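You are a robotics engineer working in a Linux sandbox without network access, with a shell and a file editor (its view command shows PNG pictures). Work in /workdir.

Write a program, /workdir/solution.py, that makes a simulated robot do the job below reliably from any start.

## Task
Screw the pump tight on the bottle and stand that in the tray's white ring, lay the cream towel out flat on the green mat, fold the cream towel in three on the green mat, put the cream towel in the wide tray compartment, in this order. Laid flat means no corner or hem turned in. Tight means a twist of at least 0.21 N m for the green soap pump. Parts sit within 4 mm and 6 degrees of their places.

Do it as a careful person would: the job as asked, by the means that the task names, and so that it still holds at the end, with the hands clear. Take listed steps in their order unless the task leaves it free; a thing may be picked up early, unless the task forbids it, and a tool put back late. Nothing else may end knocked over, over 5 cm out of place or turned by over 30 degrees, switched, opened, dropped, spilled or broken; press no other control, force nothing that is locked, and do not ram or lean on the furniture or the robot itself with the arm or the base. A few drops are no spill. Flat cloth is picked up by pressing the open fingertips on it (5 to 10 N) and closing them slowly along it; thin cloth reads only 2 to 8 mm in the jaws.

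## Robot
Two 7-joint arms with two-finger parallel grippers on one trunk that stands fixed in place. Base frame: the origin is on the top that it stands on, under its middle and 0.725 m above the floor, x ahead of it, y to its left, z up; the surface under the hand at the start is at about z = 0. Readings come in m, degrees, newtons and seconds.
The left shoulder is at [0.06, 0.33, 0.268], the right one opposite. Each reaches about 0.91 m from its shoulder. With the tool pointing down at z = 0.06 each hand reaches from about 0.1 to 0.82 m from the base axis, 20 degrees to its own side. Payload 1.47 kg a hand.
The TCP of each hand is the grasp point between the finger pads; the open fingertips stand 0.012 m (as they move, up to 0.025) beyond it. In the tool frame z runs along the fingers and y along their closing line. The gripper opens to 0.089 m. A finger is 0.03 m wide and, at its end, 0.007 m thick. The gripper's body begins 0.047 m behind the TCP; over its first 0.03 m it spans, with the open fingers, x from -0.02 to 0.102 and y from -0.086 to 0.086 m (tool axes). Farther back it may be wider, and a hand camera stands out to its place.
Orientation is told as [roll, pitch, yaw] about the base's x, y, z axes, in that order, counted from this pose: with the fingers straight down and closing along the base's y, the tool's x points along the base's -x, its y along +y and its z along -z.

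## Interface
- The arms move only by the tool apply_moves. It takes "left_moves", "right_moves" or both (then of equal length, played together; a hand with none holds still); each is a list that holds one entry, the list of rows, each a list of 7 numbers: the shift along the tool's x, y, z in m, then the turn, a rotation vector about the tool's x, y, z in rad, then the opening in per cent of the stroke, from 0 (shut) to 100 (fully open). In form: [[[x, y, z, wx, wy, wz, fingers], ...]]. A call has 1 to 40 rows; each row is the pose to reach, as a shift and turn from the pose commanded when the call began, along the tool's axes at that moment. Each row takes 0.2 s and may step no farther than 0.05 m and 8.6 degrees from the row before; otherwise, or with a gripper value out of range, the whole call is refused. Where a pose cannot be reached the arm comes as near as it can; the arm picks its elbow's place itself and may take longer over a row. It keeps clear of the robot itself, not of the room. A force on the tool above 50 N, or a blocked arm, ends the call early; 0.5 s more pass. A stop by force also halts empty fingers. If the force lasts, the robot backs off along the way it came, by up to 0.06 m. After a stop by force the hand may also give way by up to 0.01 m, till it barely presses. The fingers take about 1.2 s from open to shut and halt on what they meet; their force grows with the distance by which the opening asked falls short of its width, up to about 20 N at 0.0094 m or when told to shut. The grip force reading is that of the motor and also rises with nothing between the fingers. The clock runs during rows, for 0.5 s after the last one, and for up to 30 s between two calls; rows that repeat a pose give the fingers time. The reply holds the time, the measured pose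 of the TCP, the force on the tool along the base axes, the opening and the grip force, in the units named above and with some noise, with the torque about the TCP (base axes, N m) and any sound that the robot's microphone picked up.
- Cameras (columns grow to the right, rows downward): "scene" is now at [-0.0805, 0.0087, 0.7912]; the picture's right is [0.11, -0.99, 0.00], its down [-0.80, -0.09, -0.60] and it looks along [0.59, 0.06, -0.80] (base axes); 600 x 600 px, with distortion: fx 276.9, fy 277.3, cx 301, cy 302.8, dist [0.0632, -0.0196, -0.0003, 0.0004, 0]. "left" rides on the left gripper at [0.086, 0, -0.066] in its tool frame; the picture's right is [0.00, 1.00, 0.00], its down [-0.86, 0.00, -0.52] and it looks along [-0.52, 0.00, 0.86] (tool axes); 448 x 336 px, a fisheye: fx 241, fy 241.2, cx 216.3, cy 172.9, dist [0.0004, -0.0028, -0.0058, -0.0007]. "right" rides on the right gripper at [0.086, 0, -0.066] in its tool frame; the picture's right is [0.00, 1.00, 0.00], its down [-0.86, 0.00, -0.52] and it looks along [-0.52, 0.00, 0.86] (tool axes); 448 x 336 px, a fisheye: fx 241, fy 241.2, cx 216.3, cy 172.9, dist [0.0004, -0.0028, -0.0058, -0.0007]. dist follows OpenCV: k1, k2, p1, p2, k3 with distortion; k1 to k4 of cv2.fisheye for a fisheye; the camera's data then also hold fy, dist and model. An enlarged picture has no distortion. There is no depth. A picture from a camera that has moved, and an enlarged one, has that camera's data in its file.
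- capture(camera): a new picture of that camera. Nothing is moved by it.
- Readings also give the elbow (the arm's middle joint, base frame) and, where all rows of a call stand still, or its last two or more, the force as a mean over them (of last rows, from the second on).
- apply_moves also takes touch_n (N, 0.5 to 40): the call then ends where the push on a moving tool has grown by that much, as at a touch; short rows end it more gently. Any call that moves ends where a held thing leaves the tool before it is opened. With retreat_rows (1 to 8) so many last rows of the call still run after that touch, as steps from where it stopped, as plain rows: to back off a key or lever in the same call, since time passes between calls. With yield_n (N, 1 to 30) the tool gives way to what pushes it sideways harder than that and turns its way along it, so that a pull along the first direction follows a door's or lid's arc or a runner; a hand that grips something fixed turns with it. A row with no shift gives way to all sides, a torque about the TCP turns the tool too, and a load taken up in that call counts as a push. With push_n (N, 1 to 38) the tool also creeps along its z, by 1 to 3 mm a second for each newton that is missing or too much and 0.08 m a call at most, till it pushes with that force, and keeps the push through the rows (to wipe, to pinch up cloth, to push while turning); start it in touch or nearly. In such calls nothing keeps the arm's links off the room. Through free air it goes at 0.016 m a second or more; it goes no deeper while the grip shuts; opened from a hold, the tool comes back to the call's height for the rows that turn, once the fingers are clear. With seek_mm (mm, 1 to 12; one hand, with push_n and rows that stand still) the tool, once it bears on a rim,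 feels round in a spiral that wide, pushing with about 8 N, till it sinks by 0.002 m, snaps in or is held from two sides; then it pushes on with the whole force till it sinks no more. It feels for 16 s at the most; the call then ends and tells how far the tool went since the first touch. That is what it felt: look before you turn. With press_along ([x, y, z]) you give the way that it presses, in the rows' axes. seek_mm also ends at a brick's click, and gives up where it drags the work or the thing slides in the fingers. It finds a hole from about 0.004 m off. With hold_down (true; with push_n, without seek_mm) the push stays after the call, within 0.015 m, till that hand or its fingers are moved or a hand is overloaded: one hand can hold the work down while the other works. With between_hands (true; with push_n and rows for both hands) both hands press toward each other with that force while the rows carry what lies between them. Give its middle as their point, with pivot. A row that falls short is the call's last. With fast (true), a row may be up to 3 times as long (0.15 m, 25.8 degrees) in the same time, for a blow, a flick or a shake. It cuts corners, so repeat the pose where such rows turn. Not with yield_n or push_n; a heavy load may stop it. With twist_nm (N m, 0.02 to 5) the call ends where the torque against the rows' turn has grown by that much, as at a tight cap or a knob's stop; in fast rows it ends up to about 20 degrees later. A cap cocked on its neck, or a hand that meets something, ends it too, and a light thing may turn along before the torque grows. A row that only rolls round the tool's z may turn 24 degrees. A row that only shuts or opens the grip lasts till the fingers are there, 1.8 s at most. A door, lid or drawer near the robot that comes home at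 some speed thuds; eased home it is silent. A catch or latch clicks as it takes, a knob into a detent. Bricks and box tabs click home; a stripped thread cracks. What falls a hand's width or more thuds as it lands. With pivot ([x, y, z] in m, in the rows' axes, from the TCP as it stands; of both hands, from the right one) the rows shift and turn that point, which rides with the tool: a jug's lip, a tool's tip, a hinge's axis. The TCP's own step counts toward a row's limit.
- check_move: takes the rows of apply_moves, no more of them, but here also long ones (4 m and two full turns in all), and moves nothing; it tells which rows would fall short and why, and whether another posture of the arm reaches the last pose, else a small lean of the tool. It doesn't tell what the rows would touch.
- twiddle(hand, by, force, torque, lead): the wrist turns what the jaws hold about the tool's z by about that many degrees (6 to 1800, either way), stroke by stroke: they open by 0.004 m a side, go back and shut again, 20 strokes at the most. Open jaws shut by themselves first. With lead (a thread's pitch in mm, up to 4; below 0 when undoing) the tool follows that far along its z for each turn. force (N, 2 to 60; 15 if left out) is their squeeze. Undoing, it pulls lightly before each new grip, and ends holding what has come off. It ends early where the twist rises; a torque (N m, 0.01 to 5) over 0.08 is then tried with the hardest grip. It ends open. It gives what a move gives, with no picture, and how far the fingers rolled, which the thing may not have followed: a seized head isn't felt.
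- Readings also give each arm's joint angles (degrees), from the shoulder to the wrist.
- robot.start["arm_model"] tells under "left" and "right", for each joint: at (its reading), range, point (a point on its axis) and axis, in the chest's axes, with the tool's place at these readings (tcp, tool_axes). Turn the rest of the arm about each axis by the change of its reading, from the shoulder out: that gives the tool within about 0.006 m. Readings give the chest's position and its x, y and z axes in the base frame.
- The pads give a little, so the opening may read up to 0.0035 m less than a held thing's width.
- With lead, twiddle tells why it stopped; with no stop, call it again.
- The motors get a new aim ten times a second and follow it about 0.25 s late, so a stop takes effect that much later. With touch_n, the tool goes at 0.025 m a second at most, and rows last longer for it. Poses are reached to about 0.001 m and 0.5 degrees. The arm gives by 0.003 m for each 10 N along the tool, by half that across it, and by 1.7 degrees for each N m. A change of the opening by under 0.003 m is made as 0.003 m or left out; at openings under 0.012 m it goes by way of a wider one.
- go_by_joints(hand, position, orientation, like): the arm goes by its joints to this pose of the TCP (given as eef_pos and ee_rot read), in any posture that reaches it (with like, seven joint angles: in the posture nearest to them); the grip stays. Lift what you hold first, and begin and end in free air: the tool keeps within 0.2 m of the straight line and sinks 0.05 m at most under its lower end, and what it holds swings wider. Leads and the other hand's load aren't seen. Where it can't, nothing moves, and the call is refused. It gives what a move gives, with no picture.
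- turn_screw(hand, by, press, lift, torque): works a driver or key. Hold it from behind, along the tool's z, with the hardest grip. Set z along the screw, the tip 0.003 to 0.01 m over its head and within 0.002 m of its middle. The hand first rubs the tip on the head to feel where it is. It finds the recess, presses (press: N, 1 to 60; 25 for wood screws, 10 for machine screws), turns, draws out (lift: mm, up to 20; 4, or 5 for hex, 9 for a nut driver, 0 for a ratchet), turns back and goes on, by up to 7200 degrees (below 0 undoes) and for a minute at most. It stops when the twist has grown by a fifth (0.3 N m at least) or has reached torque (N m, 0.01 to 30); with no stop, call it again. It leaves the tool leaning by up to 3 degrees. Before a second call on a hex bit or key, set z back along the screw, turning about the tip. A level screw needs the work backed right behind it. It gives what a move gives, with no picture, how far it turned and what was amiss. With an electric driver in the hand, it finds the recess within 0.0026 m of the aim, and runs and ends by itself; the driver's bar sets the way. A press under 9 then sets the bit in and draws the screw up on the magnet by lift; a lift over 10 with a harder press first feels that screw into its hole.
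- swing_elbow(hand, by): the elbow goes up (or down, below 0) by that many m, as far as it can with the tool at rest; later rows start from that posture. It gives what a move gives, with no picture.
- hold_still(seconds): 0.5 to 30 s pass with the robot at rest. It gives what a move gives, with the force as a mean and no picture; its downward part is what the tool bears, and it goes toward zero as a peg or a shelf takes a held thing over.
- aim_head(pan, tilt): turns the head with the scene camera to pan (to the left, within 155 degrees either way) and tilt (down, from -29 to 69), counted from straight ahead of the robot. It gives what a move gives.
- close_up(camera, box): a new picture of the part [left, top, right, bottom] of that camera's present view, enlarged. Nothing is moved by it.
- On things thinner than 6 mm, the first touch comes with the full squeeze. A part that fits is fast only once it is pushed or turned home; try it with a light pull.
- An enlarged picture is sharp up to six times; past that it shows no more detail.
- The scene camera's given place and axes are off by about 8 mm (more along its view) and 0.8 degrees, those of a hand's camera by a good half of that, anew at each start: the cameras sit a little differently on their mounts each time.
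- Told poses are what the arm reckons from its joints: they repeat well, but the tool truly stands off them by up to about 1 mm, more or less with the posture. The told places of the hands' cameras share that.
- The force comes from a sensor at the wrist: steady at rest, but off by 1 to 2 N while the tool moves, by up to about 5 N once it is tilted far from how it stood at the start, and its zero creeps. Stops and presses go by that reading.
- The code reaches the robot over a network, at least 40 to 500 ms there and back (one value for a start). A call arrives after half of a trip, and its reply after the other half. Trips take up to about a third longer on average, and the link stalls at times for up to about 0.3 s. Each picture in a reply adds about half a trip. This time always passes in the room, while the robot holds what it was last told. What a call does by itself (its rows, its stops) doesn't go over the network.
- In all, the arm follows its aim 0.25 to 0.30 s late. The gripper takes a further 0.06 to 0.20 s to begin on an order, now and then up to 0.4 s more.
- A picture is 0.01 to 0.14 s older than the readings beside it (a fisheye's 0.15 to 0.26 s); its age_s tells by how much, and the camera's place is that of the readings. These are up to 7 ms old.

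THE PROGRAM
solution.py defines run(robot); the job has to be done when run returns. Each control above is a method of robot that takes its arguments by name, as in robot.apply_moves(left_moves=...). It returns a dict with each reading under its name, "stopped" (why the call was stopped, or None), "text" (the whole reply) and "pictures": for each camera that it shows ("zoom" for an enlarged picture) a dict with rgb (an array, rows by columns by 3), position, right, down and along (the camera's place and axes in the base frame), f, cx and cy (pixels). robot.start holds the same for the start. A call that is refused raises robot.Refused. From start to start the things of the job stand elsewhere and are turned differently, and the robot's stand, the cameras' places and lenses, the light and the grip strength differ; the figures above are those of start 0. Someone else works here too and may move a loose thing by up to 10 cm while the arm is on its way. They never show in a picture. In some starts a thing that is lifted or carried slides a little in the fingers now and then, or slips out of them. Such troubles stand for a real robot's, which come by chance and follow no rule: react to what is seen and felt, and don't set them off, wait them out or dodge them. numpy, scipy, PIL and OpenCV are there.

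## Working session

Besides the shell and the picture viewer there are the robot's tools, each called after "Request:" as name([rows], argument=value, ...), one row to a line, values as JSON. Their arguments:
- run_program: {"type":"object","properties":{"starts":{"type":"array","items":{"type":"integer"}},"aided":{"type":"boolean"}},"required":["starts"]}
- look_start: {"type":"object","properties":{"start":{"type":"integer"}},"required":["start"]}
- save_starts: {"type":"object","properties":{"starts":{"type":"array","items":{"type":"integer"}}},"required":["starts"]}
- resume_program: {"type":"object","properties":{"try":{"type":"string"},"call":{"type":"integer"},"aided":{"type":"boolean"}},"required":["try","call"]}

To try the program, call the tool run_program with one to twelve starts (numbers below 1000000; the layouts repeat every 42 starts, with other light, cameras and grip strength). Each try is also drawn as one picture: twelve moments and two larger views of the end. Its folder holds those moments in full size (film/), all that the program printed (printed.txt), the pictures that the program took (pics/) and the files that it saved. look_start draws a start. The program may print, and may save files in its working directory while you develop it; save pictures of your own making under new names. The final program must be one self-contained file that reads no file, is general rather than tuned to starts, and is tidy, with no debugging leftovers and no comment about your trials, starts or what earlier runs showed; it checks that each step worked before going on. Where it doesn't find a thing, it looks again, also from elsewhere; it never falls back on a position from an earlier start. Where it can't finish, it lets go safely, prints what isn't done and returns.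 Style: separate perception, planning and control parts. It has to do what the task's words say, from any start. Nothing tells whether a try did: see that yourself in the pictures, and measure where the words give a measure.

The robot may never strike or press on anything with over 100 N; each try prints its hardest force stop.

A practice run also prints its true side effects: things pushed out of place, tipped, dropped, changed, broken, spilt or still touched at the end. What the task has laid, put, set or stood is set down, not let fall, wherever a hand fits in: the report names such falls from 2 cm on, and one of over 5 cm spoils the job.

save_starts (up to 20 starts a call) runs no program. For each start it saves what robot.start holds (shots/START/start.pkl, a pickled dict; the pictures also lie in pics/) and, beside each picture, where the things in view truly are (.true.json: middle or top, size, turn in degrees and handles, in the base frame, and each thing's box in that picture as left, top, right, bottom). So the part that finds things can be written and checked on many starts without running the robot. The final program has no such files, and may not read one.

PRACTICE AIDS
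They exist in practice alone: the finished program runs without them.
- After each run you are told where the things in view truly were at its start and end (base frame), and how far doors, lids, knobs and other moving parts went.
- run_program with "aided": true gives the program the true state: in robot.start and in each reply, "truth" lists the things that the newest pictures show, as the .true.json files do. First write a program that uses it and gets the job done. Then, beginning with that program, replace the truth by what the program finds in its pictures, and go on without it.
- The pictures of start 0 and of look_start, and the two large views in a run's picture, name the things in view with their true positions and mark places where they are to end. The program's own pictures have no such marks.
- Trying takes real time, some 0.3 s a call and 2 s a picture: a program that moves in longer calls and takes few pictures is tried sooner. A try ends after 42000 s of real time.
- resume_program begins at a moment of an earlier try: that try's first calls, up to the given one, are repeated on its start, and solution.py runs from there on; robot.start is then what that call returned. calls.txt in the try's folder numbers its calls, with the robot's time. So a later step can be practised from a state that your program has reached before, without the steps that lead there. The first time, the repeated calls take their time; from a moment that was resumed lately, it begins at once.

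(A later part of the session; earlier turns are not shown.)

View /tmp/s1.png

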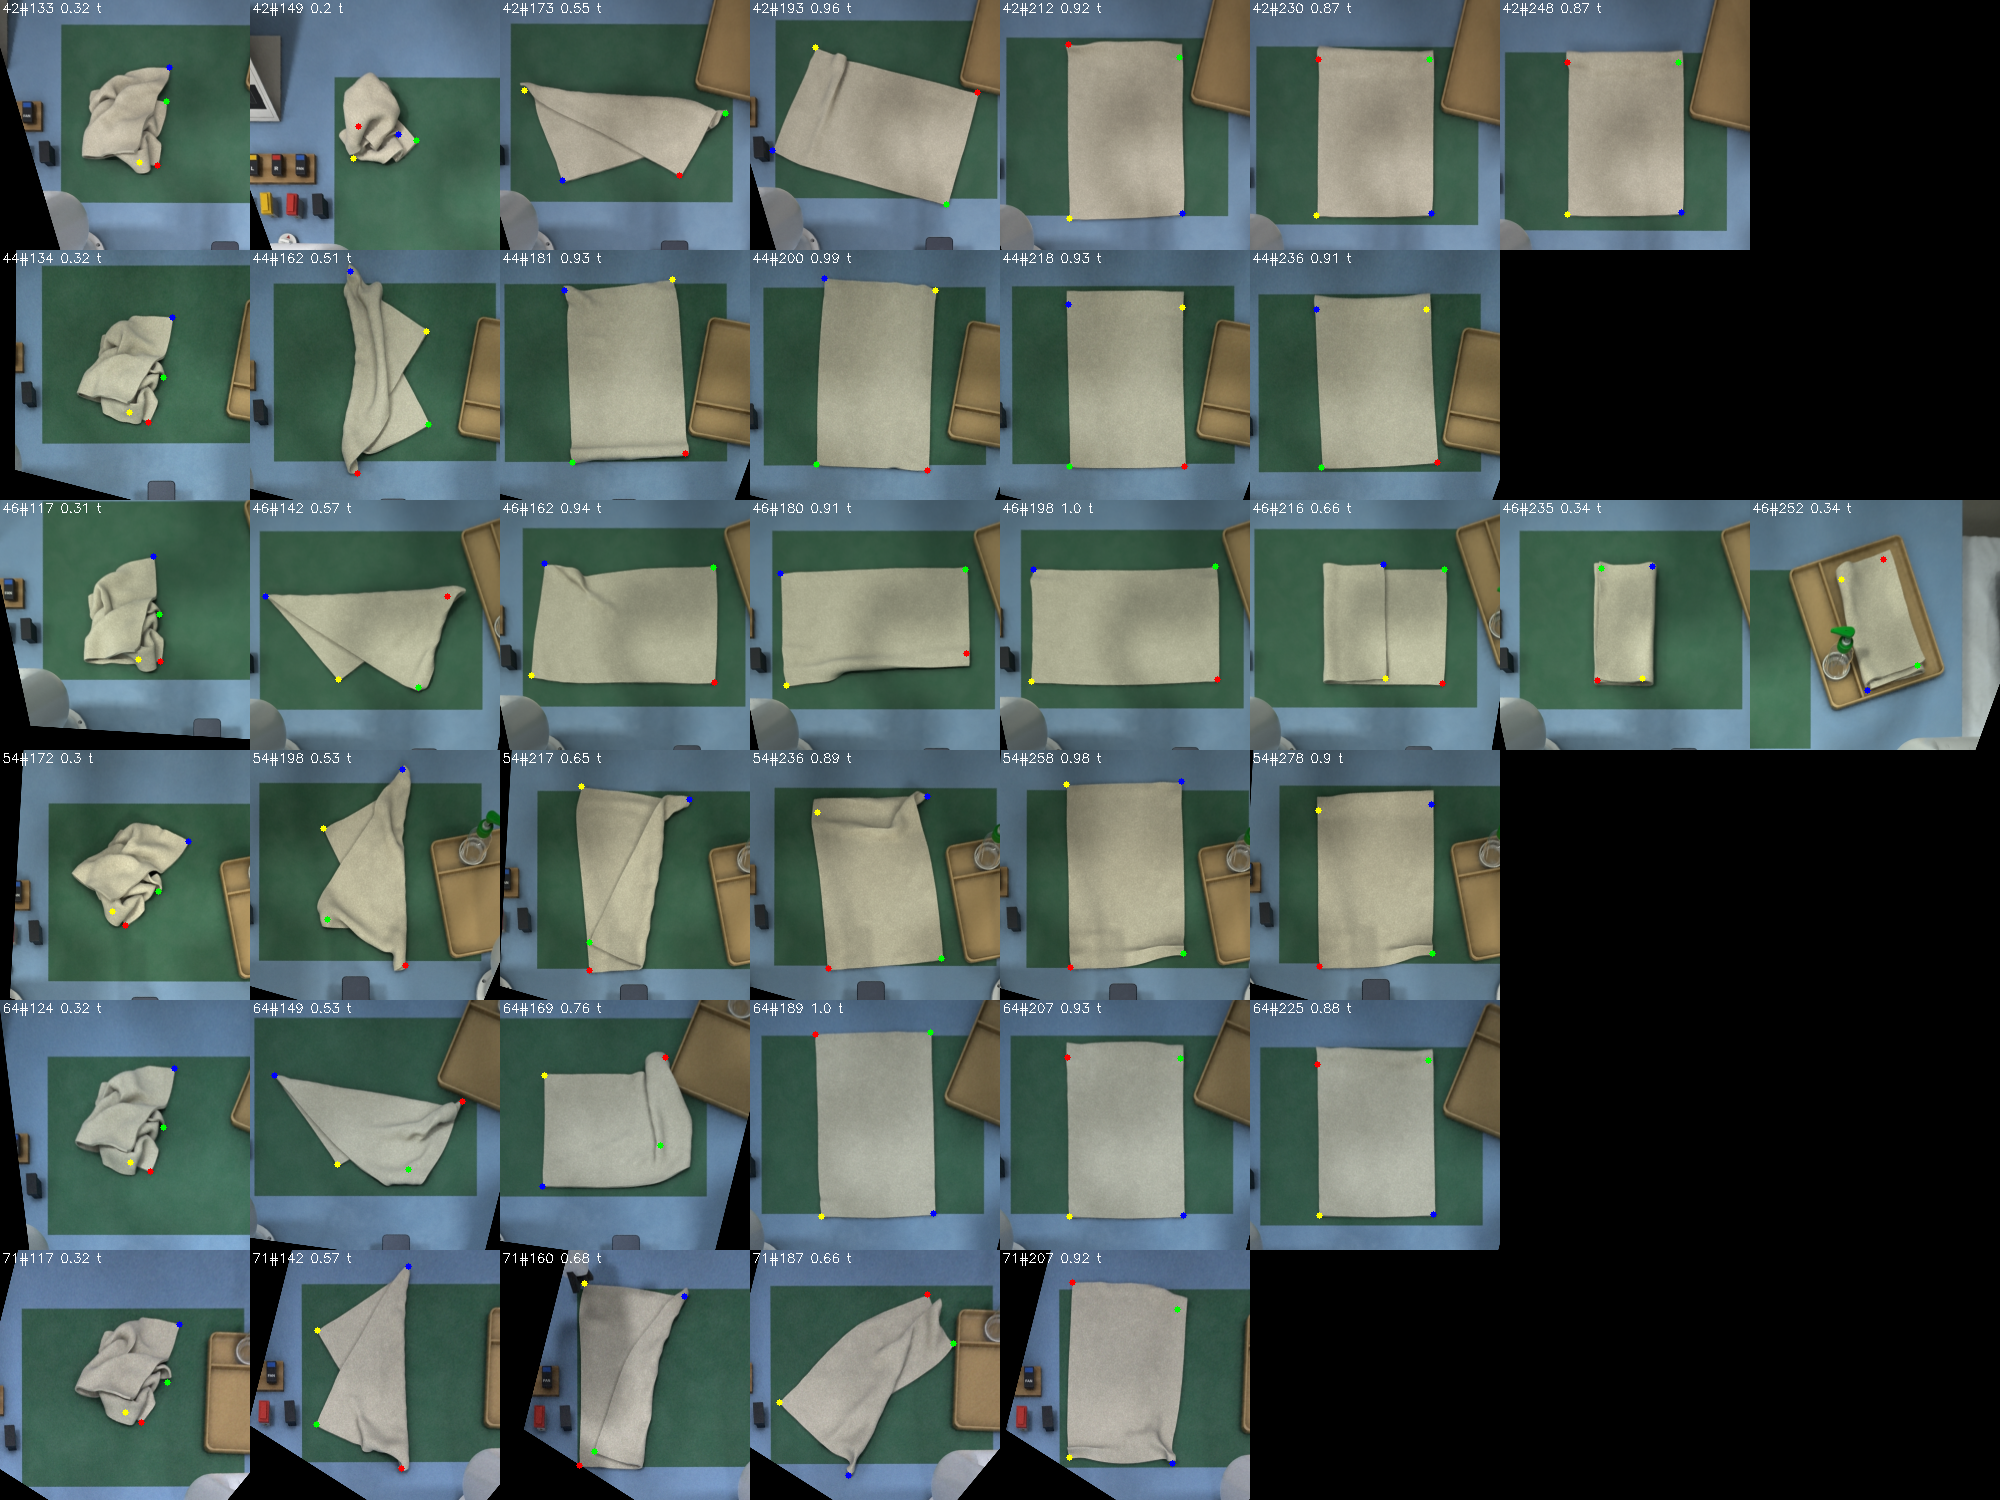

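View /tmp/s2.png

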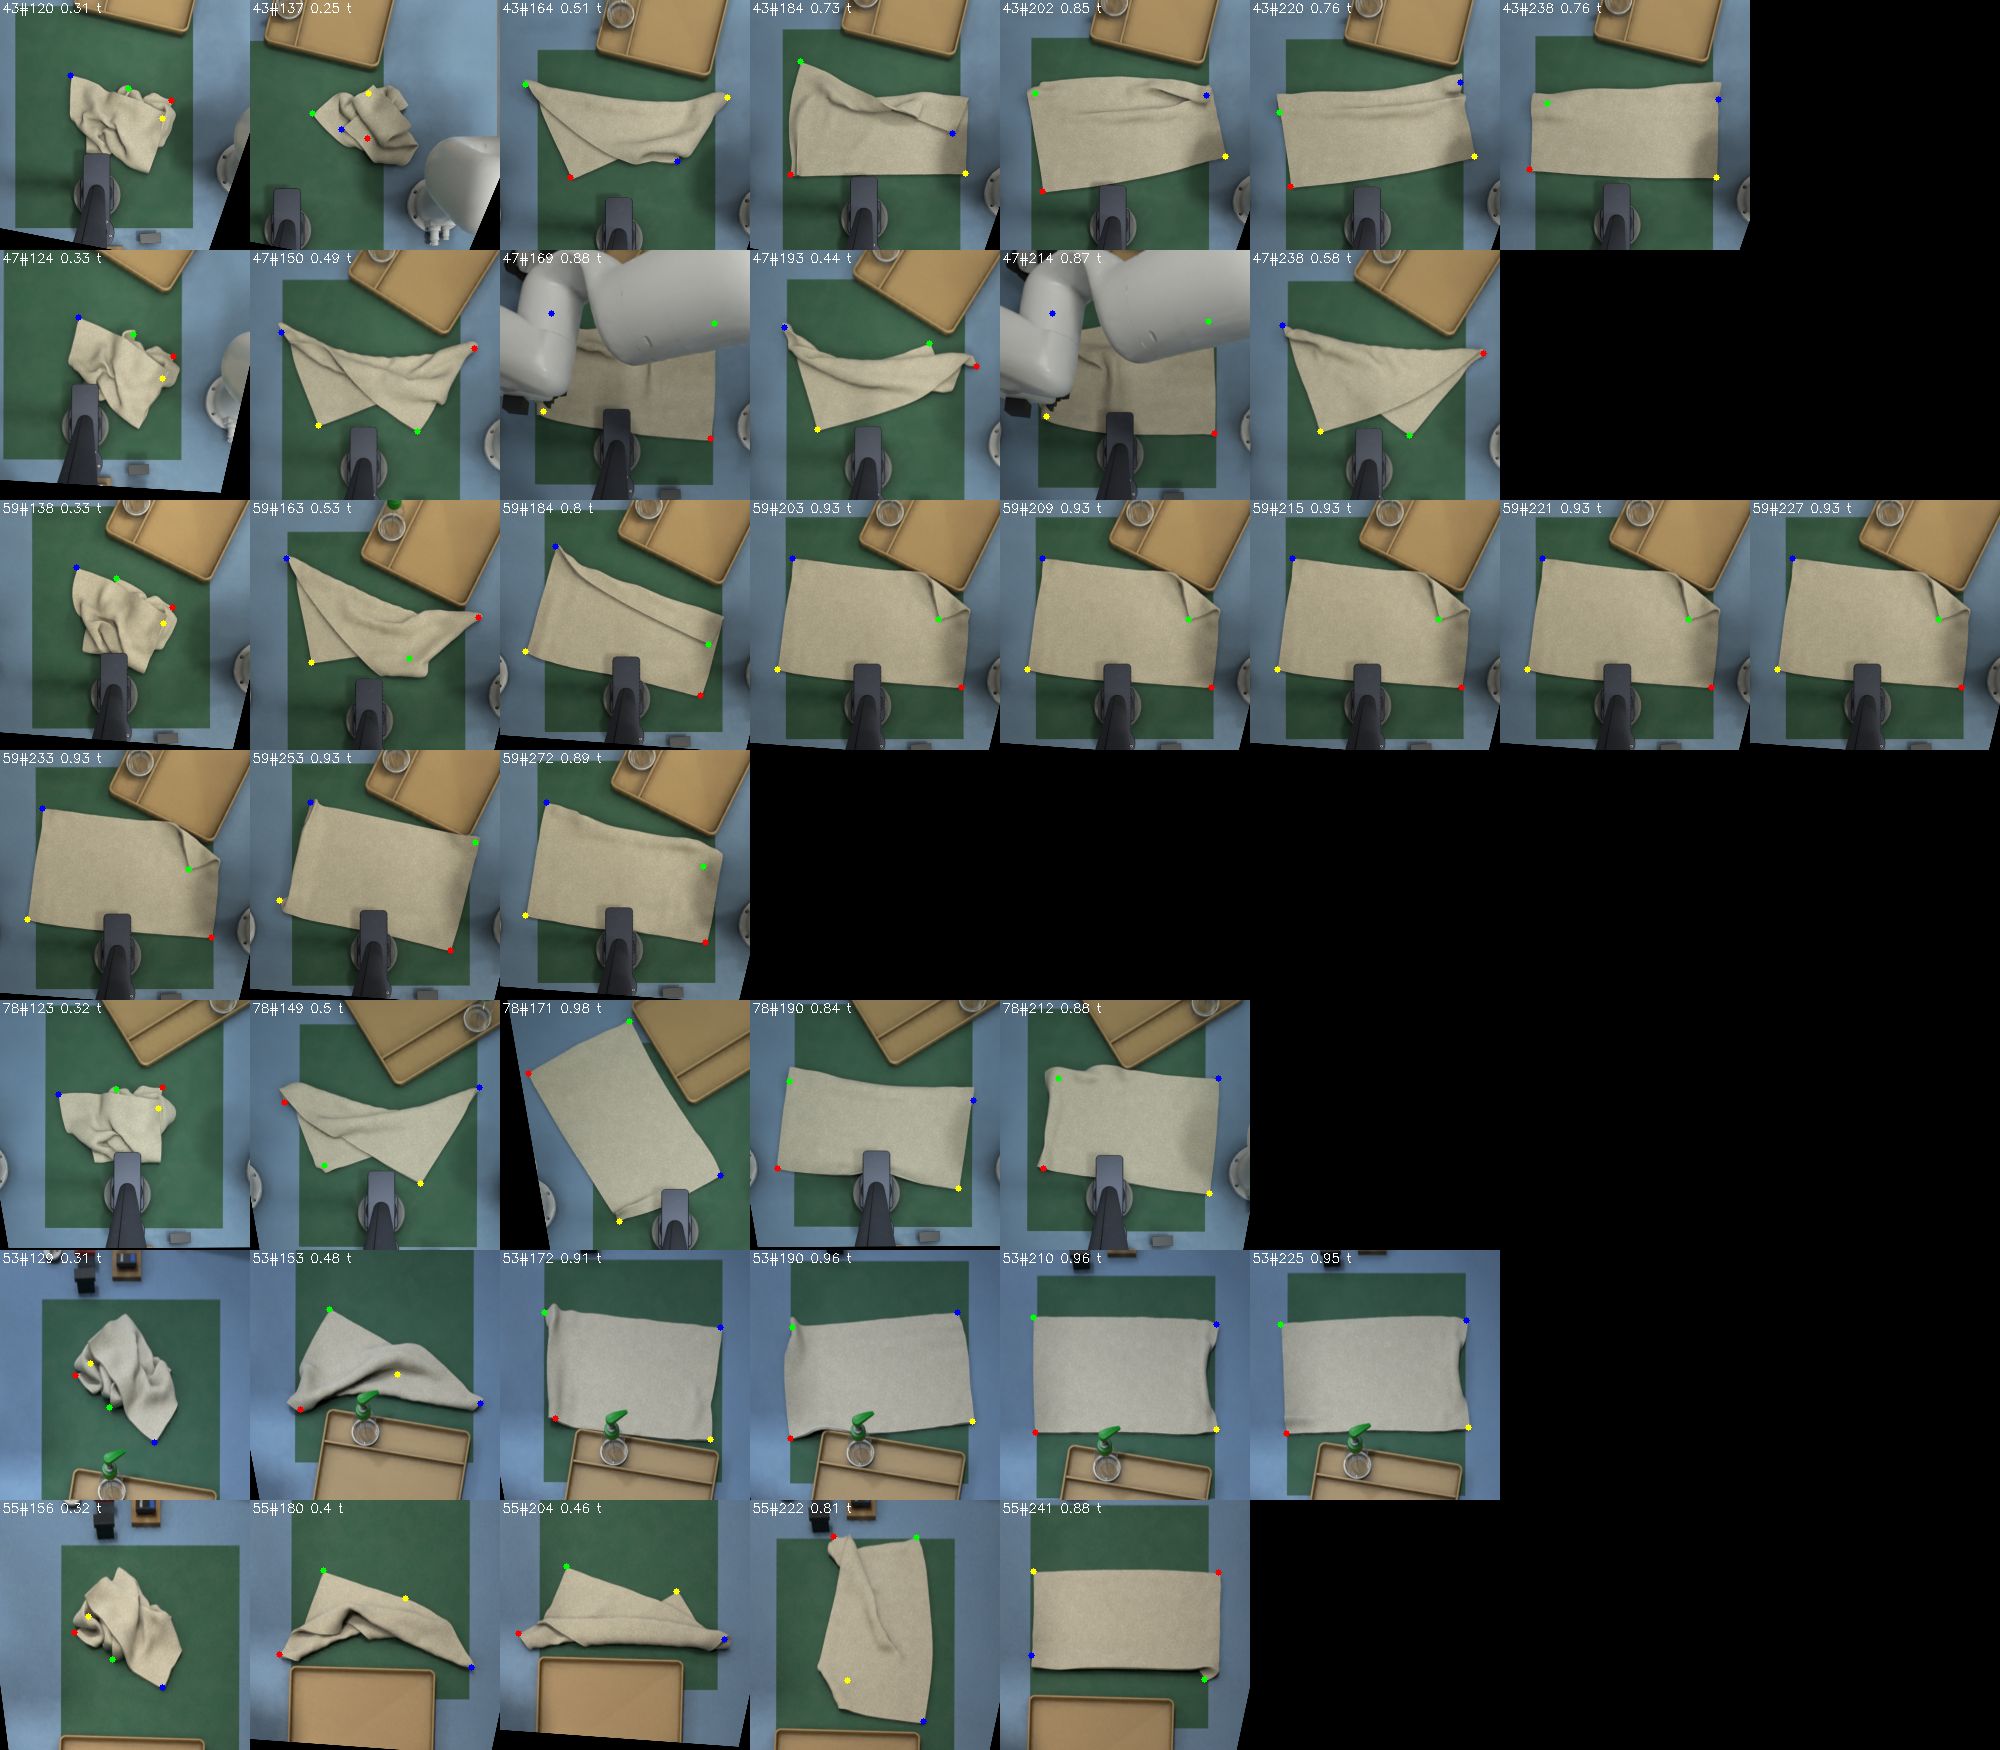

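```bash
cd /workdir; for d in runs/022_start*; do echo $d $(stat -c '%y' $d/p002.png | cut -c12-19) $(stat -c '%y' $d/log.txt | cut -c12-19) $(stat -c '%y' $d/film.png | cut -c12-19) $(grep -o 't=[0-9.]*/[0-9]*' $d/log.txt | tail -1) $(sed -n '/^TOWEL/,$p' $d/log.txt | grep -o 't=[0-9.]*/[0-9]*' | head -1); done; for s in 43 47 59 78 53 55; do echo "=== $s"; sed -n '/^TOWEL/,$p' runs/022_start$s/log.txt | grep -E "^(LOOK|LAY|RAISE|LEAVE (stretch|fold|stow)|CHECK False)" | sed -E 's/,\[.Corner.*\]\) Box/ Box/; s/np.False_/s/g; s/np.True_/L/g; s/ folds=0//' | cut -c1-190; done
```

```text
runs/022_start42 05:26:51 00:00:00 t=572.1/5247 t=220.6/1136
runs/022_start43 05:27:16 00:00:00 t=556.9/5272 t=212.8/1116
runs/022_start44 05:20:26 00:00:00 t=540.9/4864 t=227.6/1205
runs/022_start46 05:19:36 00:00:00 t=543.1/4807 t=211.3/1044
runs/022_start47 05:26:50 00:00:00 t=561.8/5255 t=205.6/961
runs/022_start53 05:20:26 00:00:00 t=548.4/4898 t=246.7/1267
runs/022_start54 05:23:48 00:00:00 t=583.9/5102 t=280.1/1444
runs/022_start55 03:59:05 05:21:39 00:00:00 t=556.8/4971 t=270.7/1491
runs/022_start59 05:24:10 00:00:00 t=585.5/5123 t=229.0/1095
runs/022_start64 05:22:34 00:00:00 t=533.3/5029 t=221.3/1057
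runs/022_start71 05:20:45 00:00:00 t=552.8/4917 t=235.1/1062
runs/022_start78 05:26:22 00:00:00 t=596.2/5222 t=263.9/1311
=== 43
LOOK 120 Outline(area=0.31 Box([ 0.1626 -0.0462],75.3,[0.2294 0.1564]) short=0.1541 hems []
LOOK 137 Outline(area=0.25 Box([ 0.2435 -0.1878],60.6,[0.2143 0.1379]) short=0.1569 hems []
LAY Box([ 0.2383 -0.0155],90.0,[0.48 0.22]) 80>90 span 0.410 onward -0
LEAVE stretch 0.4088
LOOK 164 Outline(area=0.52 Box([ 0.2475 -0.016 ],87.6,[0.3857 0.1479]) short=0.0990 hems [(s, 2.2)]
LAY Box([ 0.2133 -0.0155],360.0,[0.257 0.418]) 25>-0 span 0.229 onward 90
LEAVE stretch 0.1989
LOOK 184 Outline(area=0.73 Box([ 0.1934 -0.0312],88.0,[0.3947 0.191 ]) short=0.0468 hems [(s, 2.0), (L, 2.6), (L, 6.4)]
LAY Box([ 0.2133 -0.0155],90.0,[0.418 0.257]) 78>90 span 0.390 onward -0
LEAVE stretch 0.3646
LOOK 202 Outline(area=0.86 Box([ 0.2242 -0.0285],98.7,[0.4087 0.2339]) short=0.0640 hems [(L, 1.6), (s, 2.9), (L, 4.0)]
LAY Box([ 0.2133 -0.0155],90.0,[0.418 0.257]) 91>90 span 0.390 onward -0
LEAVE stretch 0.3913
LOOK 220 Outline(area=0.77 Box([ 0.2167 -0.0201],97.8,[0.411  0.1998]) short=0.0419 hems [(L, 1.6), (L, 3.0), (s, 3.5), (s, 5.3)]
LAY Box([ 0.2133 -0.0155],90.0,[0.418 0.257]) 97>90 span 0.390 onward -0
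LEAVE stretch 0.3601
LOOK 238 Outline(area=0.77 Box([ 0.2092 -0.0176],90.0,[0.4141 0.1992]) short=0.0423 hems [(L, 1.5), (L, 2.0), (s, 3.7)]
LAY Box([ 0.2383 -0.0155],90.0,[0.48 0.22]) 82>90 span 0.410 onward -0
LEAVE stretch 0.4095
=== 47
LOOK 124 Outline(area=0.32 Box([ 0.1364 -0.0733],51.6,[0.2304 0.1558]) short=0.1318 hems []
LAY Box([ 0.1921 -0.0149],83.8,[0.48 0.22]) 75>84 span 0.410 onward -6
LEAVE stretch 0.4089
LOOK 150 Outline(area=0.51 Box([ 0.1964 -0.021 ],85.0,[0.3683 0.151 ]) short=0.0981 hems [(s, 2.2), (s, 3.1)]
LAY Box([ 0.1828 -0.0148],353.8,[0.257 0.418]) 20>-6 span 0.229 onward 84
LEAVE stretch 0.2088
LOOK 169 Outline(area=0.52 Box([ 0.1241 -0.0315],83.9,[0.3689 0.1593]) short=0.1162 hems []
LAY Box([ 0.1921 -0.0149],83.8,[0.48 0.22]) 90>84 span 0.410 onward -6
LEAVE stretch 0.4094
LOOK 193 Outline(area=0.45 Box([ 0.1972 -0.033 ],94.4,[0.3561 0.1398]) short=0.1129 hems [(s, 2.0)]
LAY Box([ 0.1828 -0.0148],353.8,[0.257 0.418]) 17>-6 span 0.229 onward 84
LEAVE stretch 0.2086
LOOK 214 Outline(area=0.53 Box([ 0.1324 -0.0313],86.8,[0.363  0.1638]) short=0.1158 hems []
LAY Box([ 0.1921 -0.0149],83.8,[0.48 0.22]) 84>84 span 0.410 onward -6
LEAVE stretch 0.4094
LOOK 238 Outline(area=0.60 Box([ 0.1939 -0.0178],84.5,[0.3787 0.1853]) short=0.1132 hems [(s, 2.1), (s, 2.4)]
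CHECK False {'left': [-3.0, 0.0, 3.0, -0.0, -0.0, 0.0, -0.0], 'right': [-1.0, -0.0, 0.0, 0.0, 1.0, 0.0, -0.0]}
LAY Box([ 0.1828 -0.0148],173.8,[0.257 0.418]) 139>174 span 0.229 onward -96
LEAVE stretch 0.2107
RAISE lay_by_hem Mishap('the towel was lost or a pose was out of reach')
=== 59
LOOK 138 Outline(area=0.33 Box([ 0.1662 -0.0079],68.0,[0.2294 0.169 ]) short=0.1635 hems []
LAY Box([ 0.1928 -0.0028],75.1,[0.48 0.22]) 68>75 span 0.410 onward -15
LEAVE stretch 0.4103
LOOK 163 Outline(area=0.53 Box([ 0.2076 -0.0066],73.5,[0.3762 0.1654]) short=0.0973 hems [(s, 2.6)]
LAY Box([0.1834 0.0003],165.1,[0.257 0.418]) 192>165 span 0.229 onward 75
LEAVE stretch 0.2197
LOOK 184 Outline(area=0.81 Box([ 0.1545 -0.0004],73.5,[0.404  0.2127]) short=0.0378 hems [(s, 2.2), (L, 2.2), (L, 4.1), (s, 4.8)]
LAY Box([0.1834 0.0003],75.1,[0.418 0.257]) 66>75 span 0.390 onward -15
LEAVE stretch 0.3788
LOOK 203 Outline(area=0.94 Box([ 0.1845 -0.0198],84.2,[0.4083 0.2535]) short=0.0606 hems [(s, 1.5), (L, 1.9), (L, 4.6)]
RAISE lay_by_hem Mishap('the right arm finds no way')
LOOK 209 Outline(area=0.94 Box([ 0.1845 -0.0198],84.2,[0.4083 0.2536]) short=0.0607 hems [(s, 1.5), (L, 1.8), (L, 4.6)]
RAISE lay_by_hem Mishap('the right arm finds no way')
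LOOK 215 Outline(area=0.94 Box([ 0.1846 -0.0199],84.1,[0.4083 0.2534]) short=0.0607 hems [(s, 1.5), (L, 1.8), (L, 4.6)]
RAISE lay_by_hem Mishap('the right arm finds no way')
LOOK 221 Outline(area=0.94 Box([ 0.1845 -0.0198],84.2,[0.4083 0.2536]) short=0.0607 hems [(s, 1.5), (L, 1.9), (L, 4.6)]
RAISE lay_by_hem Mishap('the right arm finds no way')
LOOK 227 Outline(area=0.94 Box([ 0.1845 -0.0199],84.1,[0.4082 0.2536]) short=0.0606 hems [(s, 1.5), (L, 1.9), (L, 4.6)]
RAISE lay_by_hem Mishap('the right arm finds no way')
LOOK 233 Outline(area=0.94 Box([ 0.1846 -0.0199],84.2,[0.4082 0.2534]) short=0.0607 hems [(s, 1.5), (L, 1.9), (L, 4.6)]
LAY Box([0.1834 0.0003],345.1,[0.257 0.418]) -7>-15 span 0.229 onward 75
LEAVE stretch 0.1872
LOOK 253 Outline(area=0.95 Box([ 0.1734 -0.0166],77.5,[0.3891 0.2586]) short=0.0206 hems [(s, 1.6), (L, 4.4), (L, 4.7), (s, 5.1)]
LAY Box([0.1834 0.0003],75.1,[0.418 0.257]) 77>75 span 0.390 onward -15
LEAVE stretch 0.294
LOOK 272 Outline(area=0.90 Box([ 0.1596 -0.0136],80.5,[0.41   0.2324]) short=0.0337 hems [(s, 1.6), (L, 1.7), (L, 3.3), (s, 4.4)]
LAY Box([0.1834 0.0003],165.1,[0.257 0.418]) 170>165 span 0.229 onward 75
LEAVE stretch 0.2279
=== 78
LOOK 123 Outline(area=0.32 Box([0.1567 0.0272],92.8,[0.2309 0.1613]) short=0.1571 hems []
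LAY Box([ 0.1676 -0.0046],89.8,[0.48 0.22]) 87>90 span 0.410 onward -0
LEAVE stretch 0.4099
LOOK 149 Outline(area=0.53 Box([0.1791 0.0126],83.6,[0.3635 0.1639]) short=0.1007 hems [(s, 2.0)]
LAY Box([0.2491 0.0982],119.8,[0.257 0.418]) 149>120 span 0.229 onward -150
LEAVE stretch 0.2249
LOOK 171 Outline(area=0.96 Box([0.2442 0.114 ],31.2,[0.4083 0.2537]) short=0.0285 hems [(s, 1.4), (L, 2.1), (s, 2.3), (L, 3.3)]
LAY Box([ 0.1707 -0.0047],83.8,[0.418 0.257]) 31>84 span 0.390 onward -6
LEAVE stretch 0.3611
LOOK 190 Outline(area=0.86 Box([0.145  0.0043],83.5,[0.4128 0.2215]) short=0.0245 hems [(L, 2.2), (s, 2.6), (s, 2.9), (L, 3.0)]
LAY Box([ 0.1707 -0.0047],173.8,[0.257 0.418]) 173>174 span 0.229 onward 84
LEAVE stretch 0.1743
RAISE lay_by_hem Mishap('the towel was lost or a pose was out of reach')
LOOK 212 Outline(area=0.90 Box([ 0.1628 -0.0465],82.8,[0.3813 0.2532]) short=0.0280 hems [(s, 1.7), (L, 2.6), (L, 4.3), (s, 4.7)]
LAY Box([ 0.1676 -0.0046],89.8,[0.48 0.22]) 93>90 span 0.410 onward -0
LEAVE stretch 0.4096
=== 53
LOOK 129 Outline(area=0.35 Box([0.5893 0.0091],46.0,[0.2517 0.1504]) short=0.1393 hems []
LAY Box([0.5102 0.0151],89.9,[0.48 0.22]) 68>90 span 0.410 onward 180
LEAVE stretch 0.4107
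LOOK 153 Outline(area=0.49 Box([0.4714 0.0076],80.8,[0.3738 0.145 ]) short=0.1267 hems [(s, 3.1)]
LAY Box([0.529  0.0151],179.9,[0.257 0.418]) 156>180 span 0.229 onward 90
LEAVE stretch 0.2036
LOOK 172 Outline(area=0.96 Box([0.5038 0.0186],83.8,[0.3812 0.2622]) short=0.0396 hems [(s, 2.0), (s, 4.1), (L, 4.8)]
LAY Box([0.529  0.0151],89.9,[0.418 0.257]) 82>90 span 0.390 onward -0
LEAVE stretch 0.3618
LOOK 190 Outline(area=0.99 Box([0.5074 0.0188],94.5,[0.4099 0.2537]) short=0.0259 hems [(s, 2.3), (L, 6.1)]
LAY Box([0.529  0.0151],179.9,[0.257 0.418]) 188>180 span 0.229 onward -90
LEAVE stretch 0.2038
LOOK 210 Outline(area=0.97 Box([0.5419 0.0206],89.4,[0.3967 0.2608]) short=0.0221 hems [(s, 1.9), (L, 2.3), (L, 2.5), (s, 4.3)]
RAISE lay_by_hem Mishap('the fingers closed on nothing')
LOOK 225 Outline(area=0.96 Box([0.5366 0.0189],91.7,[0.4024 0.2556]) short=0.0188 hems [(s, 2.1), (L, 2.4), (L, 2.6), (s, 3.6)]
LAY Box([0.529  0.0151],89.9,[0.418 0.257]) 92>90 span 0.390 onward 180
LEAVE stretch 0.3846
=== 55
LOOK 156 Outline(area=0.34 Box([0.577  0.0525],53.5,[0.2474 0.15  ]) short=0.1370 hems []
LAY Box([0.4657 0.0149],89.9,[0.48 0.22]) 75>90 span 0.410 onward 180
LEAVE stretch 0.4097
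LOOK 180 Outline(area=0.40 Box([0.4436 0.0034],77.5,[0.3614 0.1171]) short=0.1235 hems [(s, 4.9)]
LAY Box([0.4657 0.0149],89.9,[0.48 0.22]) 108>90 span 0.410 onward 180
LEAVE stretch 0.409
LOOK 204 Outline(area=0.45 Box([0.4262 0.015 ],87.1,[0.4167 0.1213]) short=0.1184 hems [(s, 5.2), (s, 6.3)]
LAY Box([ 0.5594 -0.0071],449.9,[0.257 0.418]) 145>90 span 0.229 onward -0
LEAVE stretch 0.1583
LOOK 222 Outline(area=0.82 Box([ 0.5591 -0.0186],178.3,[0.3946 0.2268]) short=0.0531 hems [(L, 2.5), (s, 5.9), (s, 6.9)]
LAY Box([0.4845 0.0149],89.9,[0.418 0.257]) 182>90 span 0.390 onward 180
LEAVE stretch 0.3735
LOOK 241 Outline(area=0.87 Box([ 0.5072 -0.0014],89.3,[0.4167 0.2221]) short=0.0249 hems [(L, 1.9), (s, 3.1), (s, 4.2), (L, 5.3)]
LAY Box([0.4845 0.0149],89.9,[0.418 0.257]) 89>90 span 0.390 onward -0
LEAVE stretch 0.3851stat: cannot statx 'runs/022_start42/p002.png': No such file or directory
stat: cannot statx 'runs/022_start43/p002.png': No such file or directory
stat: cannot statx 'runs/022_start44/p002.png': No such file or directory
stat: cannot statx 'runs/022_start46/p002.png': No such file or directory
stat: cannot statx 'runs/022_start47/p002.png': No such file or directory
stat: cannot statx 'runs/022_start53/p002.png': No such file or directory
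stat: cannot statx 'runs/022_start54/p002.png': No such file or directory
stat: cannot statx 'runs/022_start59/p002.png': No such file or directory
stat: cannot statx 'runs/022_start64/p002.png': No such file or directory
stat: cannot statx 'runs/022_start71/p002.png': No such file or directory
stat: cannot statx 'runs/022_start78/p002.png': No such file or directory
```

```bash
cd /workdir; sed -n '/^LOOK 169/,/^LOOK 207/p' runs/022_start64/log.txt | sed -E 's/ T=\[[^]]*\]//; s/,\[.Corner.*\]\) Box/ Box/' | cut -c1-230; ls runs/022_start64 | head -30; ls runs/022_start64/pics | head -30;  ls runs/022_start64/pics | wc -l
```

```text
LOOK 169 Outline(area=0.78 Box([0.333 0.022],92.3,[0.3248 0.2557]) short=0.0759 folds=0 hems [(np.False_, 1.1), (np.False_, 4.3)]
ENTER lies_flat (Outline(area=0.78,['Corner([ 0.2487 -0.1432],in=58,ang=122,f=1.5)', 'Corner([ 0.5029 -0.084 ],in=153,ang=93,f=1.5)', 'Corner([ 0.4977 -0.0489],in=221,ang=101,f=1.7)', 'Corner([0.4567 0.1841],in=225,ang=90,f=0.4)',
LEAVE lies_flat .
ENTER lay_by_hem (.,((0,Box([0.3847 0.0607],0.0,[0.418 0.257])),(1.736,Box([0.4065 0.1295],90.0,[0.418 0.257])),(6.426,Box([0.3721 0.0951],60.0,[0.418 0.257])),(7.037,Box([0.3847 0.0701],45.0,[0.418 0.257])),(7.118,Box([0.3847 0.0
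TAKE {'left': ([0.436, 0.156], -91, 270, 0, 0.04), 'right': ([0.223, 0.159], -91, 270, 0, 0.04)} merit 9.9 end {'left': ([0.221, 0.175, 0.034], [-20.0, 10.0, -92.0]), 'right': ([0.221, -0.054, 0.034], [-17.0, -15.0, -88.0])}
#170 go_by  t=347.9/2674 l p=[0.4369,0.1562,0.1205] r=[0.0,0.1,179.5] F=[0.3,0.4,0.3] g=0.045/0.0
#171 go_by  t=350.3/2681 r p=[0.3615,-0.3295,0.399] r=[-0.1,0.1,105.0] F=[0.4,0.3,0.3] g=0.044/0.0
#172 go_by  t=352.5/2687 r p=[0.2226,0.1594,0.1201] r=[0.2,-0.2,179.5] F=[0.4,0.3,0.5] g=0.044/0.1
#173 close_up {'camera': 'scene', 'box': [142, 194, 365, 417]}
   towel [[0.493, -0.089, 0.003], [0.295, -0.078, 0.003], [0.204, 0.186, 0.007], [0.451, 0.182, 0.013]] 0.76 0.042
#174 check_move every row is in reach
CHECK True {'left': [-1.0, -0.0, 1.0, -0.0, 0.0, 0.0, 0.0], 'right': [-0.0, 0.0, 0.0, -0.0, -0.0, 0.0, -0.0]}
#175 apply  t=355.3/2701 l p=[0.4358,0.1557,0.054] r=[0.0,0.0,179.4] F=[-0.2,0.4,-0.1] g=0.04/0.0
#175 apply  t=355.3/2701 r p=[0.2238,0.1583,0.0553] r=[-0.2,0.3,179.4] F=[0.2,0.5,0.3] g=0.04/0.1
#176 apply {'touch_n': 3} t=357.8/2733 l p=[0.437,0.1562,0.0286] r=[0.0,0.0,179.0] F=[-0.1,0.2,1.9] g=0.04/0.2
      >> ["stopped in row 9 (left hand): the force on the tool changed by as much as was asked; the commanded pose now lies on the row's line, as far along as the tool got"]
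#177 apply {'touch_n': 3} t=360.2/2770 r p=[0.2233,0.1592,0.0285] r=[-0.2,0.3,179.4] F=[0.1,0.1,2.4] g=0.0403/0.1
      >> ["stopped in row 9 (right hand): the force on the tool changed by as much as was asked; the commanded pose now lies on the row's line, as far along as the tool got"]
#178 apply {'push_n': 8,'press_along': [0.0,0.0,1.0]} t=363.4/2835 l p=[0.4382,0.1546,0.028] r=[0.0,0.3,178.8] F=[0.4,-2.4,7.9] g=0.0047/28.1
#179 apply {'push_n': 8,'press_along': [-0.005235963831419579,0.0034906035662378133,0.9999801999887293]} t=366.1/2903 r p=[0.2238,0.1596,0.0283] r=[-0.2,0.3,179.4] F=[0.5,-1.1,7.8] g=0.0047/18.9
#180 apply  t=367.0/2932 l p=[0.4361,0.1563,0.0317] r=[-0.3,0.0,178.8] F=[-0.1,-0.3,0.2] g=0.0043/28.3
#180 apply  t=367.0/2932 r p=[0.2227,0.1578,0.0318] r=[-0.1,0.2,179.4] F=[0.4,0.6,0.4] g=0.0047/18.9
LAY Box([0.3847 0.0607],90.0,[0.257 0.418]) -1>90 span 0.229 onward -180
#181 apply  t=374.6/3103 l p=[0.6258,0.1673,0.4407] r=[24.4,-7.0,-91.4] F=[-1.1,0.8,-0.7] g=0.0043/28.0
#181 apply  t=374.6/3103 r p=[0.6281,-0.0427,0.4398] r=[22.6,10.7,-87.8] F=[-0.7,0.5,0.2] g=0.0043/18.1
ENTER stretch (0.241)
#182 apply {'touch_n': 3} t=376.3/3119 l p=[0.6252,0.1758,0.4395] r=[24.4,-7.0,-91.5] F=[-1.0,-1.4,-0.7] g=0.0043/28.2
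#182 apply {'touch_n': 3} t=376.3/3119 r p=[0.6271,-0.0514,0.44] r=[22.5,10.8,-87.8] F=[-0.8,2.2,0.2] g=0.0043/18.1
      >> ["stopped in row 4 (left hand): the force on the tool changed by as much as was asked; the commanded pose now lies on the row's line, as far along as the tool got"]
LEAVE stretch 0.2272
#183 apply  t=384.0/3266 l p=[0.2213,0.1693,0.0368] r=[-20.0,9.3,-91.2] F=[1.0,-9.1,0.2] g=0.0043/27.5
#183 apply  t=384.0/3266 r p=[0.2224,-0.0463,0.0358] r=[-16.8,-13.7,-87.7] F=[0.7,9.4,0.0] g=0.0043/18.5
#184 apply  t=387.2/3323 l p=[0.2211,0.1675,0.0371] r=[-19.7,8.9,-91.0] F=[0.0,-0.2,2.5] g=0.044/0.1
#184 apply  t=387.2/3323 r p=[0.2227,-0.0444,0.0372] r=[-16.3,-13.0,-87.8] F=[0.4,0.5,0.6] g=0.0443/0.0
#185 apply  t=388.9/3339 l p=[0.2209,0.1715,0.1165] r=[-20.6,9.5,-91.7] F=[0.5,0.2,0.2] g=0.0443/0.0
#185 apply  t=388.9/3339 r p=[0.2221,-0.049,0.1143] r=[-17.0,-14.3,-87.7] F=[0.6,0.2,-0.2] g=0.0443/0.0
LEAVE lay_by_hem .
#186 go_by  t=392.2/3351 l p=[0.496,0.3306,0.7406] r=[0.5,71.8,-179.6] F=[-2.7,1.2,-1.1] g=0.0443/0.0
#187 go_by  t=394.7/3359 r p=[0.4911,-0.0909,0.3774] r=[2.9,25.3,-133.9] F=[-0.8,0.5,0.4] g=0.0443/0.1
#188 go_by  t=396.3/3365 r p=[0.4947,-0.3292,0.7403] r=[-0.8,71.9,179.4] F=[-3.2,-1.3,1.2] g=0.0443/0.1
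#189 close_up {'camera': 'scene', 'box': [142, 194, 365, 417]}
   towel [[0.582, 0.197, 0.003], [0.588, -0.061, 0.003], [0.181, -0.069, 0.003], [0.176, 0.182, 0.009]] 1.0 0.011
   towel [[0.582, 0.197, 0.003], [0.588, -0.061, 0.003], [0.181, -0.069, 0.003], [0.176, 0.182, 0.009]] 1.0 0.011
LOOK 189 Outline(area=1.00 Box([0.3808 0.0625],1.3,[0.4092 0.2598]) short=0.0110 folds=0 hems [(np.False_, 1.8), (np.False_, 1.9), (np.True_, 2.0), (np.True_, 2.2)]
ENTER lies_flat (Outline(area=1.00,['Corner([ 0.1814 -0.0709],in=47,ang=94,f=0.6)', 'Corner([ 0.586  -0.0634],in=134,ang=92,f=0.7)', 'Corner([0.5813 0.1984],in=-132,ang=89,f=0.6)', 'Corner([0.1762 0.1852],in=-43,ang=93,f=0.8)']))
LEAVE lies_flat .
ENTER lay_by_hem (.,((0,Box([0.3847 0.0607],0.0,[0.418 0.257])),(1.736,Box([0.4065 0.1295],90.0,[0.418 0.257])),(6.426,Box([0.3721 0.0951],60.0,[0.418 0.257])),(7.037,Box([0.3847 0.0701],45.0,[0.418 0.257])),(7.118,Box([0.3847 0.0
TAKE {'left': ([0.554, 0.178], -179, 90, 0, 0.04), 'right': ([0.558, -0.044], -179, 90, 0, 0.04)} merit 10.7 end {'left': ([0.549, 0.175, 0.034], [-0.0, -0.0, -90.0]), 'right': ([0.549, -0.054, 0.034], [-0.0, -0.0, -90.0])}
#190 go_by  t=401.6/3382 l p=[0.5535,0.1779,0.1195] r=[0.0,0.2,-89.2] F=[0.3,0.1,0.0] g=0.0443/0.0
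#191 go_by  t=404.6/3390 r p=[0.5581,-0.0442,0.1207] r=[0.0,0.2,-89.0] F=[0.1,0.5,0.1] g=0.0443/0.0
#192 close_up {'camera': 'scene', 'box': [142, 194, 365, 417]}
   towel [[0.582, 0.197, 0.003], [0.588, -0.061, 0.003], [0.181, -0.069, 0.003], [0.176, 0.182, 0.009]] 1.0 0.011
#193 check_move every row is in reach
CHECK True {'left': [-1.0, 0.0, 1.0, -0.0, -0.0, 0.0, 0.0], 'right': [-1.0, -0.0, 1.0, -0.0, -0.0, 0.0, 0.0]}
#194 apply  t=407.3/3401 l p=[0.5543,0.1767,0.0547] r=[0.1,-0.3,-88.7] F=[0.3,0.2,0.2] g=0.0403/0.0
#194 apply  t=407.3/3401 r p=[0.557,-0.0446,0.0549] r=[-0.1,-0.4,-89.0] F=[0.2,0.4,0.1] g=0.0397/0.0
#195 apply {'touch_n': 3} t=409.8/3417 l p=[0.5541,0.1776,0.0284] r=[0.2,-0.4,-88.7] F=[0.0,-0.2,2.1] g=0.0403/0.0
      >> ["stopped in row 9 (left hand): the force on the tool changed by as much as was asked; the commanded pose now lies on the row's line, as far along as the tool got"]
#196 apply {'touch_n': 3} t=412.2/3451 r p=[0.5581,-0.0431,0.0286] r=[-0.1,-0.3,-89.0] F=[-0.2,0.0,2.4] g=0.0397/0.8
      >> ["stopped in row 9 (right hand): the force on the tool changed by as much as was asked; the commanded pose now lies on the row's line, as far along as the tool got"]
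#197 apply {'push_n': 8,'press_along': [0.006981260297961552,-0.0034905663505110304,0.9999695385116512]} t=415.1/3493 l p=[0.5558,0.1764,0.0282] r=[0.4,-0.5,-88.6] F=[0.2,0.6,8.5] g=0.0043/27.3
#198 apply {'push_n': 8,'press_along': [0.005235963831419579,0.00174530444136891,0.9999847691815926]} t=418.3/3556 r p=[0.559,-0.0428,0.0284] r=[0.5,0.2,-89.0] F=[0.1,0.4,7.3] g=0.0047/18.6
#199 apply  t=420.0/3611 l p=[0.554,0.1771,0.0313] r=[0.0,-0.5,-88.6] F=[0.6,0.5,0.1] g=0.0043/27.9
#199 apply  t=420.0/3611 r p=[0.558,-0.0431,0.0303] r=[0.2,0.0,-89.0] F=[0.2,0.1,0.9] g=0.0047/19.4
LAY Box([0.3847 0.0607],90.0,[0.257 0.418]) 91>90 span 0.229 onward 0
#200 apply  t=426.2/3780 l p=[0.1412,0.1667,0.4387] r=[0.0,0.1,-89.9] F=[0.1,-0.2,-0.4] g=0.0043/28.4
#200 apply  t=426.2/3780 r p=[0.1435,-0.0444,0.4425] r=[-0.4,-0.3,-90.1] F=[0.3,0.2,-0.1] g=0.0047/18.7
ENTER stretch (0.241)
#201 apply {'touch_n': 3} t=427.7/3815 l p=[0.1411,0.1734,0.4389] r=[0.0,0.0,-89.9] F=[0.7,-2.0,0.0] g=0.0043/27.8
#201 apply {'touch_n': 3} t=427.7/3815 r p=[0.1437,-0.0514,0.4422] r=[-0.4,-0.2,-90.1] F=[0.2,2.9,-0.2] g=0.0047/18.4
      >> ["stopped in row 4 (left hand): the force on the tool changed by as much as was asked; the commanded pose now lies on the row's line, as far along as the tool got"]
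LEAVE stretch 0.2248
#202 apply  t=435.4/3997 l p=[0.5499,0.1726,0.0357] r=[0.2,0.1,-90.3] F=[-0.6,0.1,2.2] g=0.0043/28.2
#202 apply  t=435.4/3997 r p=[0.5499,-0.0494,0.0357] r=[0.0,0.1,-89.9] F=[-0.5,0.2,2.5] g=0.0047/19.0
#203 apply  t=436.9/4018 l p=[0.5497,0.1724,0.0345] r=[0.2,0.1,-90.3] F=[0.5,0.4,0.0] g=0.0443/0.1
#203 apply  t=436.9/4018 r p=[0.5497,-0.0494,0.0356] r=[0.0,0.1,-89.9] F=[0.3,0.2,0.2] g=0.045/0.0
#204 apply  t=439.2/4034 l p=[0.5495,0.1727,0.1145] r=[0.1,0.1,-90.3] F=[-0.5,0.6,-0.2] g=0.0443/0.0
#204 apply  t=439.2/4034 r p=[0.5502,-0.049,0.115] r=[0.0,0.1,-89.9] F=[0.1,0.2,0.2] g=0.045/0.1
LEAVE lay_by_hem .
#205 go_by  t=442.2/4042 l p=[0.496,0.3297,0.7403] r=[-0.5,72.1,179.4] F=[-2.4,1.1,-1.1] g=0.0443/0.0
#206 go_by  t=444.3/4050 r p=[0.4952,-0.3299,0.7413] r=[-0.4,72.1,179.7] F=[-3.4,-1.4,1.4] g=0.045/0.0
#207 close_up {'camera': 'scene', 'box': [142, 194, 365, 417]}
   towel [[0.532, 0.189, 0.003], [0.528, -0.063, 0.004], [0.177, -0.07, 0.004], [0.176, 0.186, 0.011]] 0.93 0.013
   towel [[0.532, 0.189, 0.003], [0.528, -0.063, 0.004], [0.177, -0.07, 0.004], [0.176, 0.186, 0.011]] 0.93 0.013
LOOK 207 Outline(area=0.96 Box([0.37   0.0603],0.5,[0.3918 0.2604]) short=0.0201 folds=0 hems [(np.False_, 1.3), (np.False_, 1.8), (np.True_, 2.8), (np.True_, 3.1)]
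c031.pkl
c033.pkl
c034.pkl
c036.pkl
c039.pkl
c042.pkl
c047.pkl
c049.pkl
c057.pkl
c059.pkl
c060.pkl
c068.pkl
c074.pkl
c085.pkl
c087.pkl
c114.pkl
c120.pkl
c122.pkl
c124.pkl
c127.pkl
c134.pkl
c149.pkl
c153.pkl
c169.pkl
c173.pkl
c189.pkl
c192.pkl
c207.pkl
c210.pkl
c225.pkl
000_left.json
000_left.png
000_right.json
000_right.png
000_scene.json
000_scene.png
004_left.json
004_left.png
008_right.json
008_right.png
010_scene.json
010_scene.png
014_left.json
014_left.png
017_left.json
017_left.png
021_left.json
021_left.png
026_right.json
026_right.png
029_right.json
029_right.png
033_right.json
033_right.png
038_zoom.json
038_zoom.png
040_right.json
040_right.png
041_zoom.json
041_zoom.png
86
```

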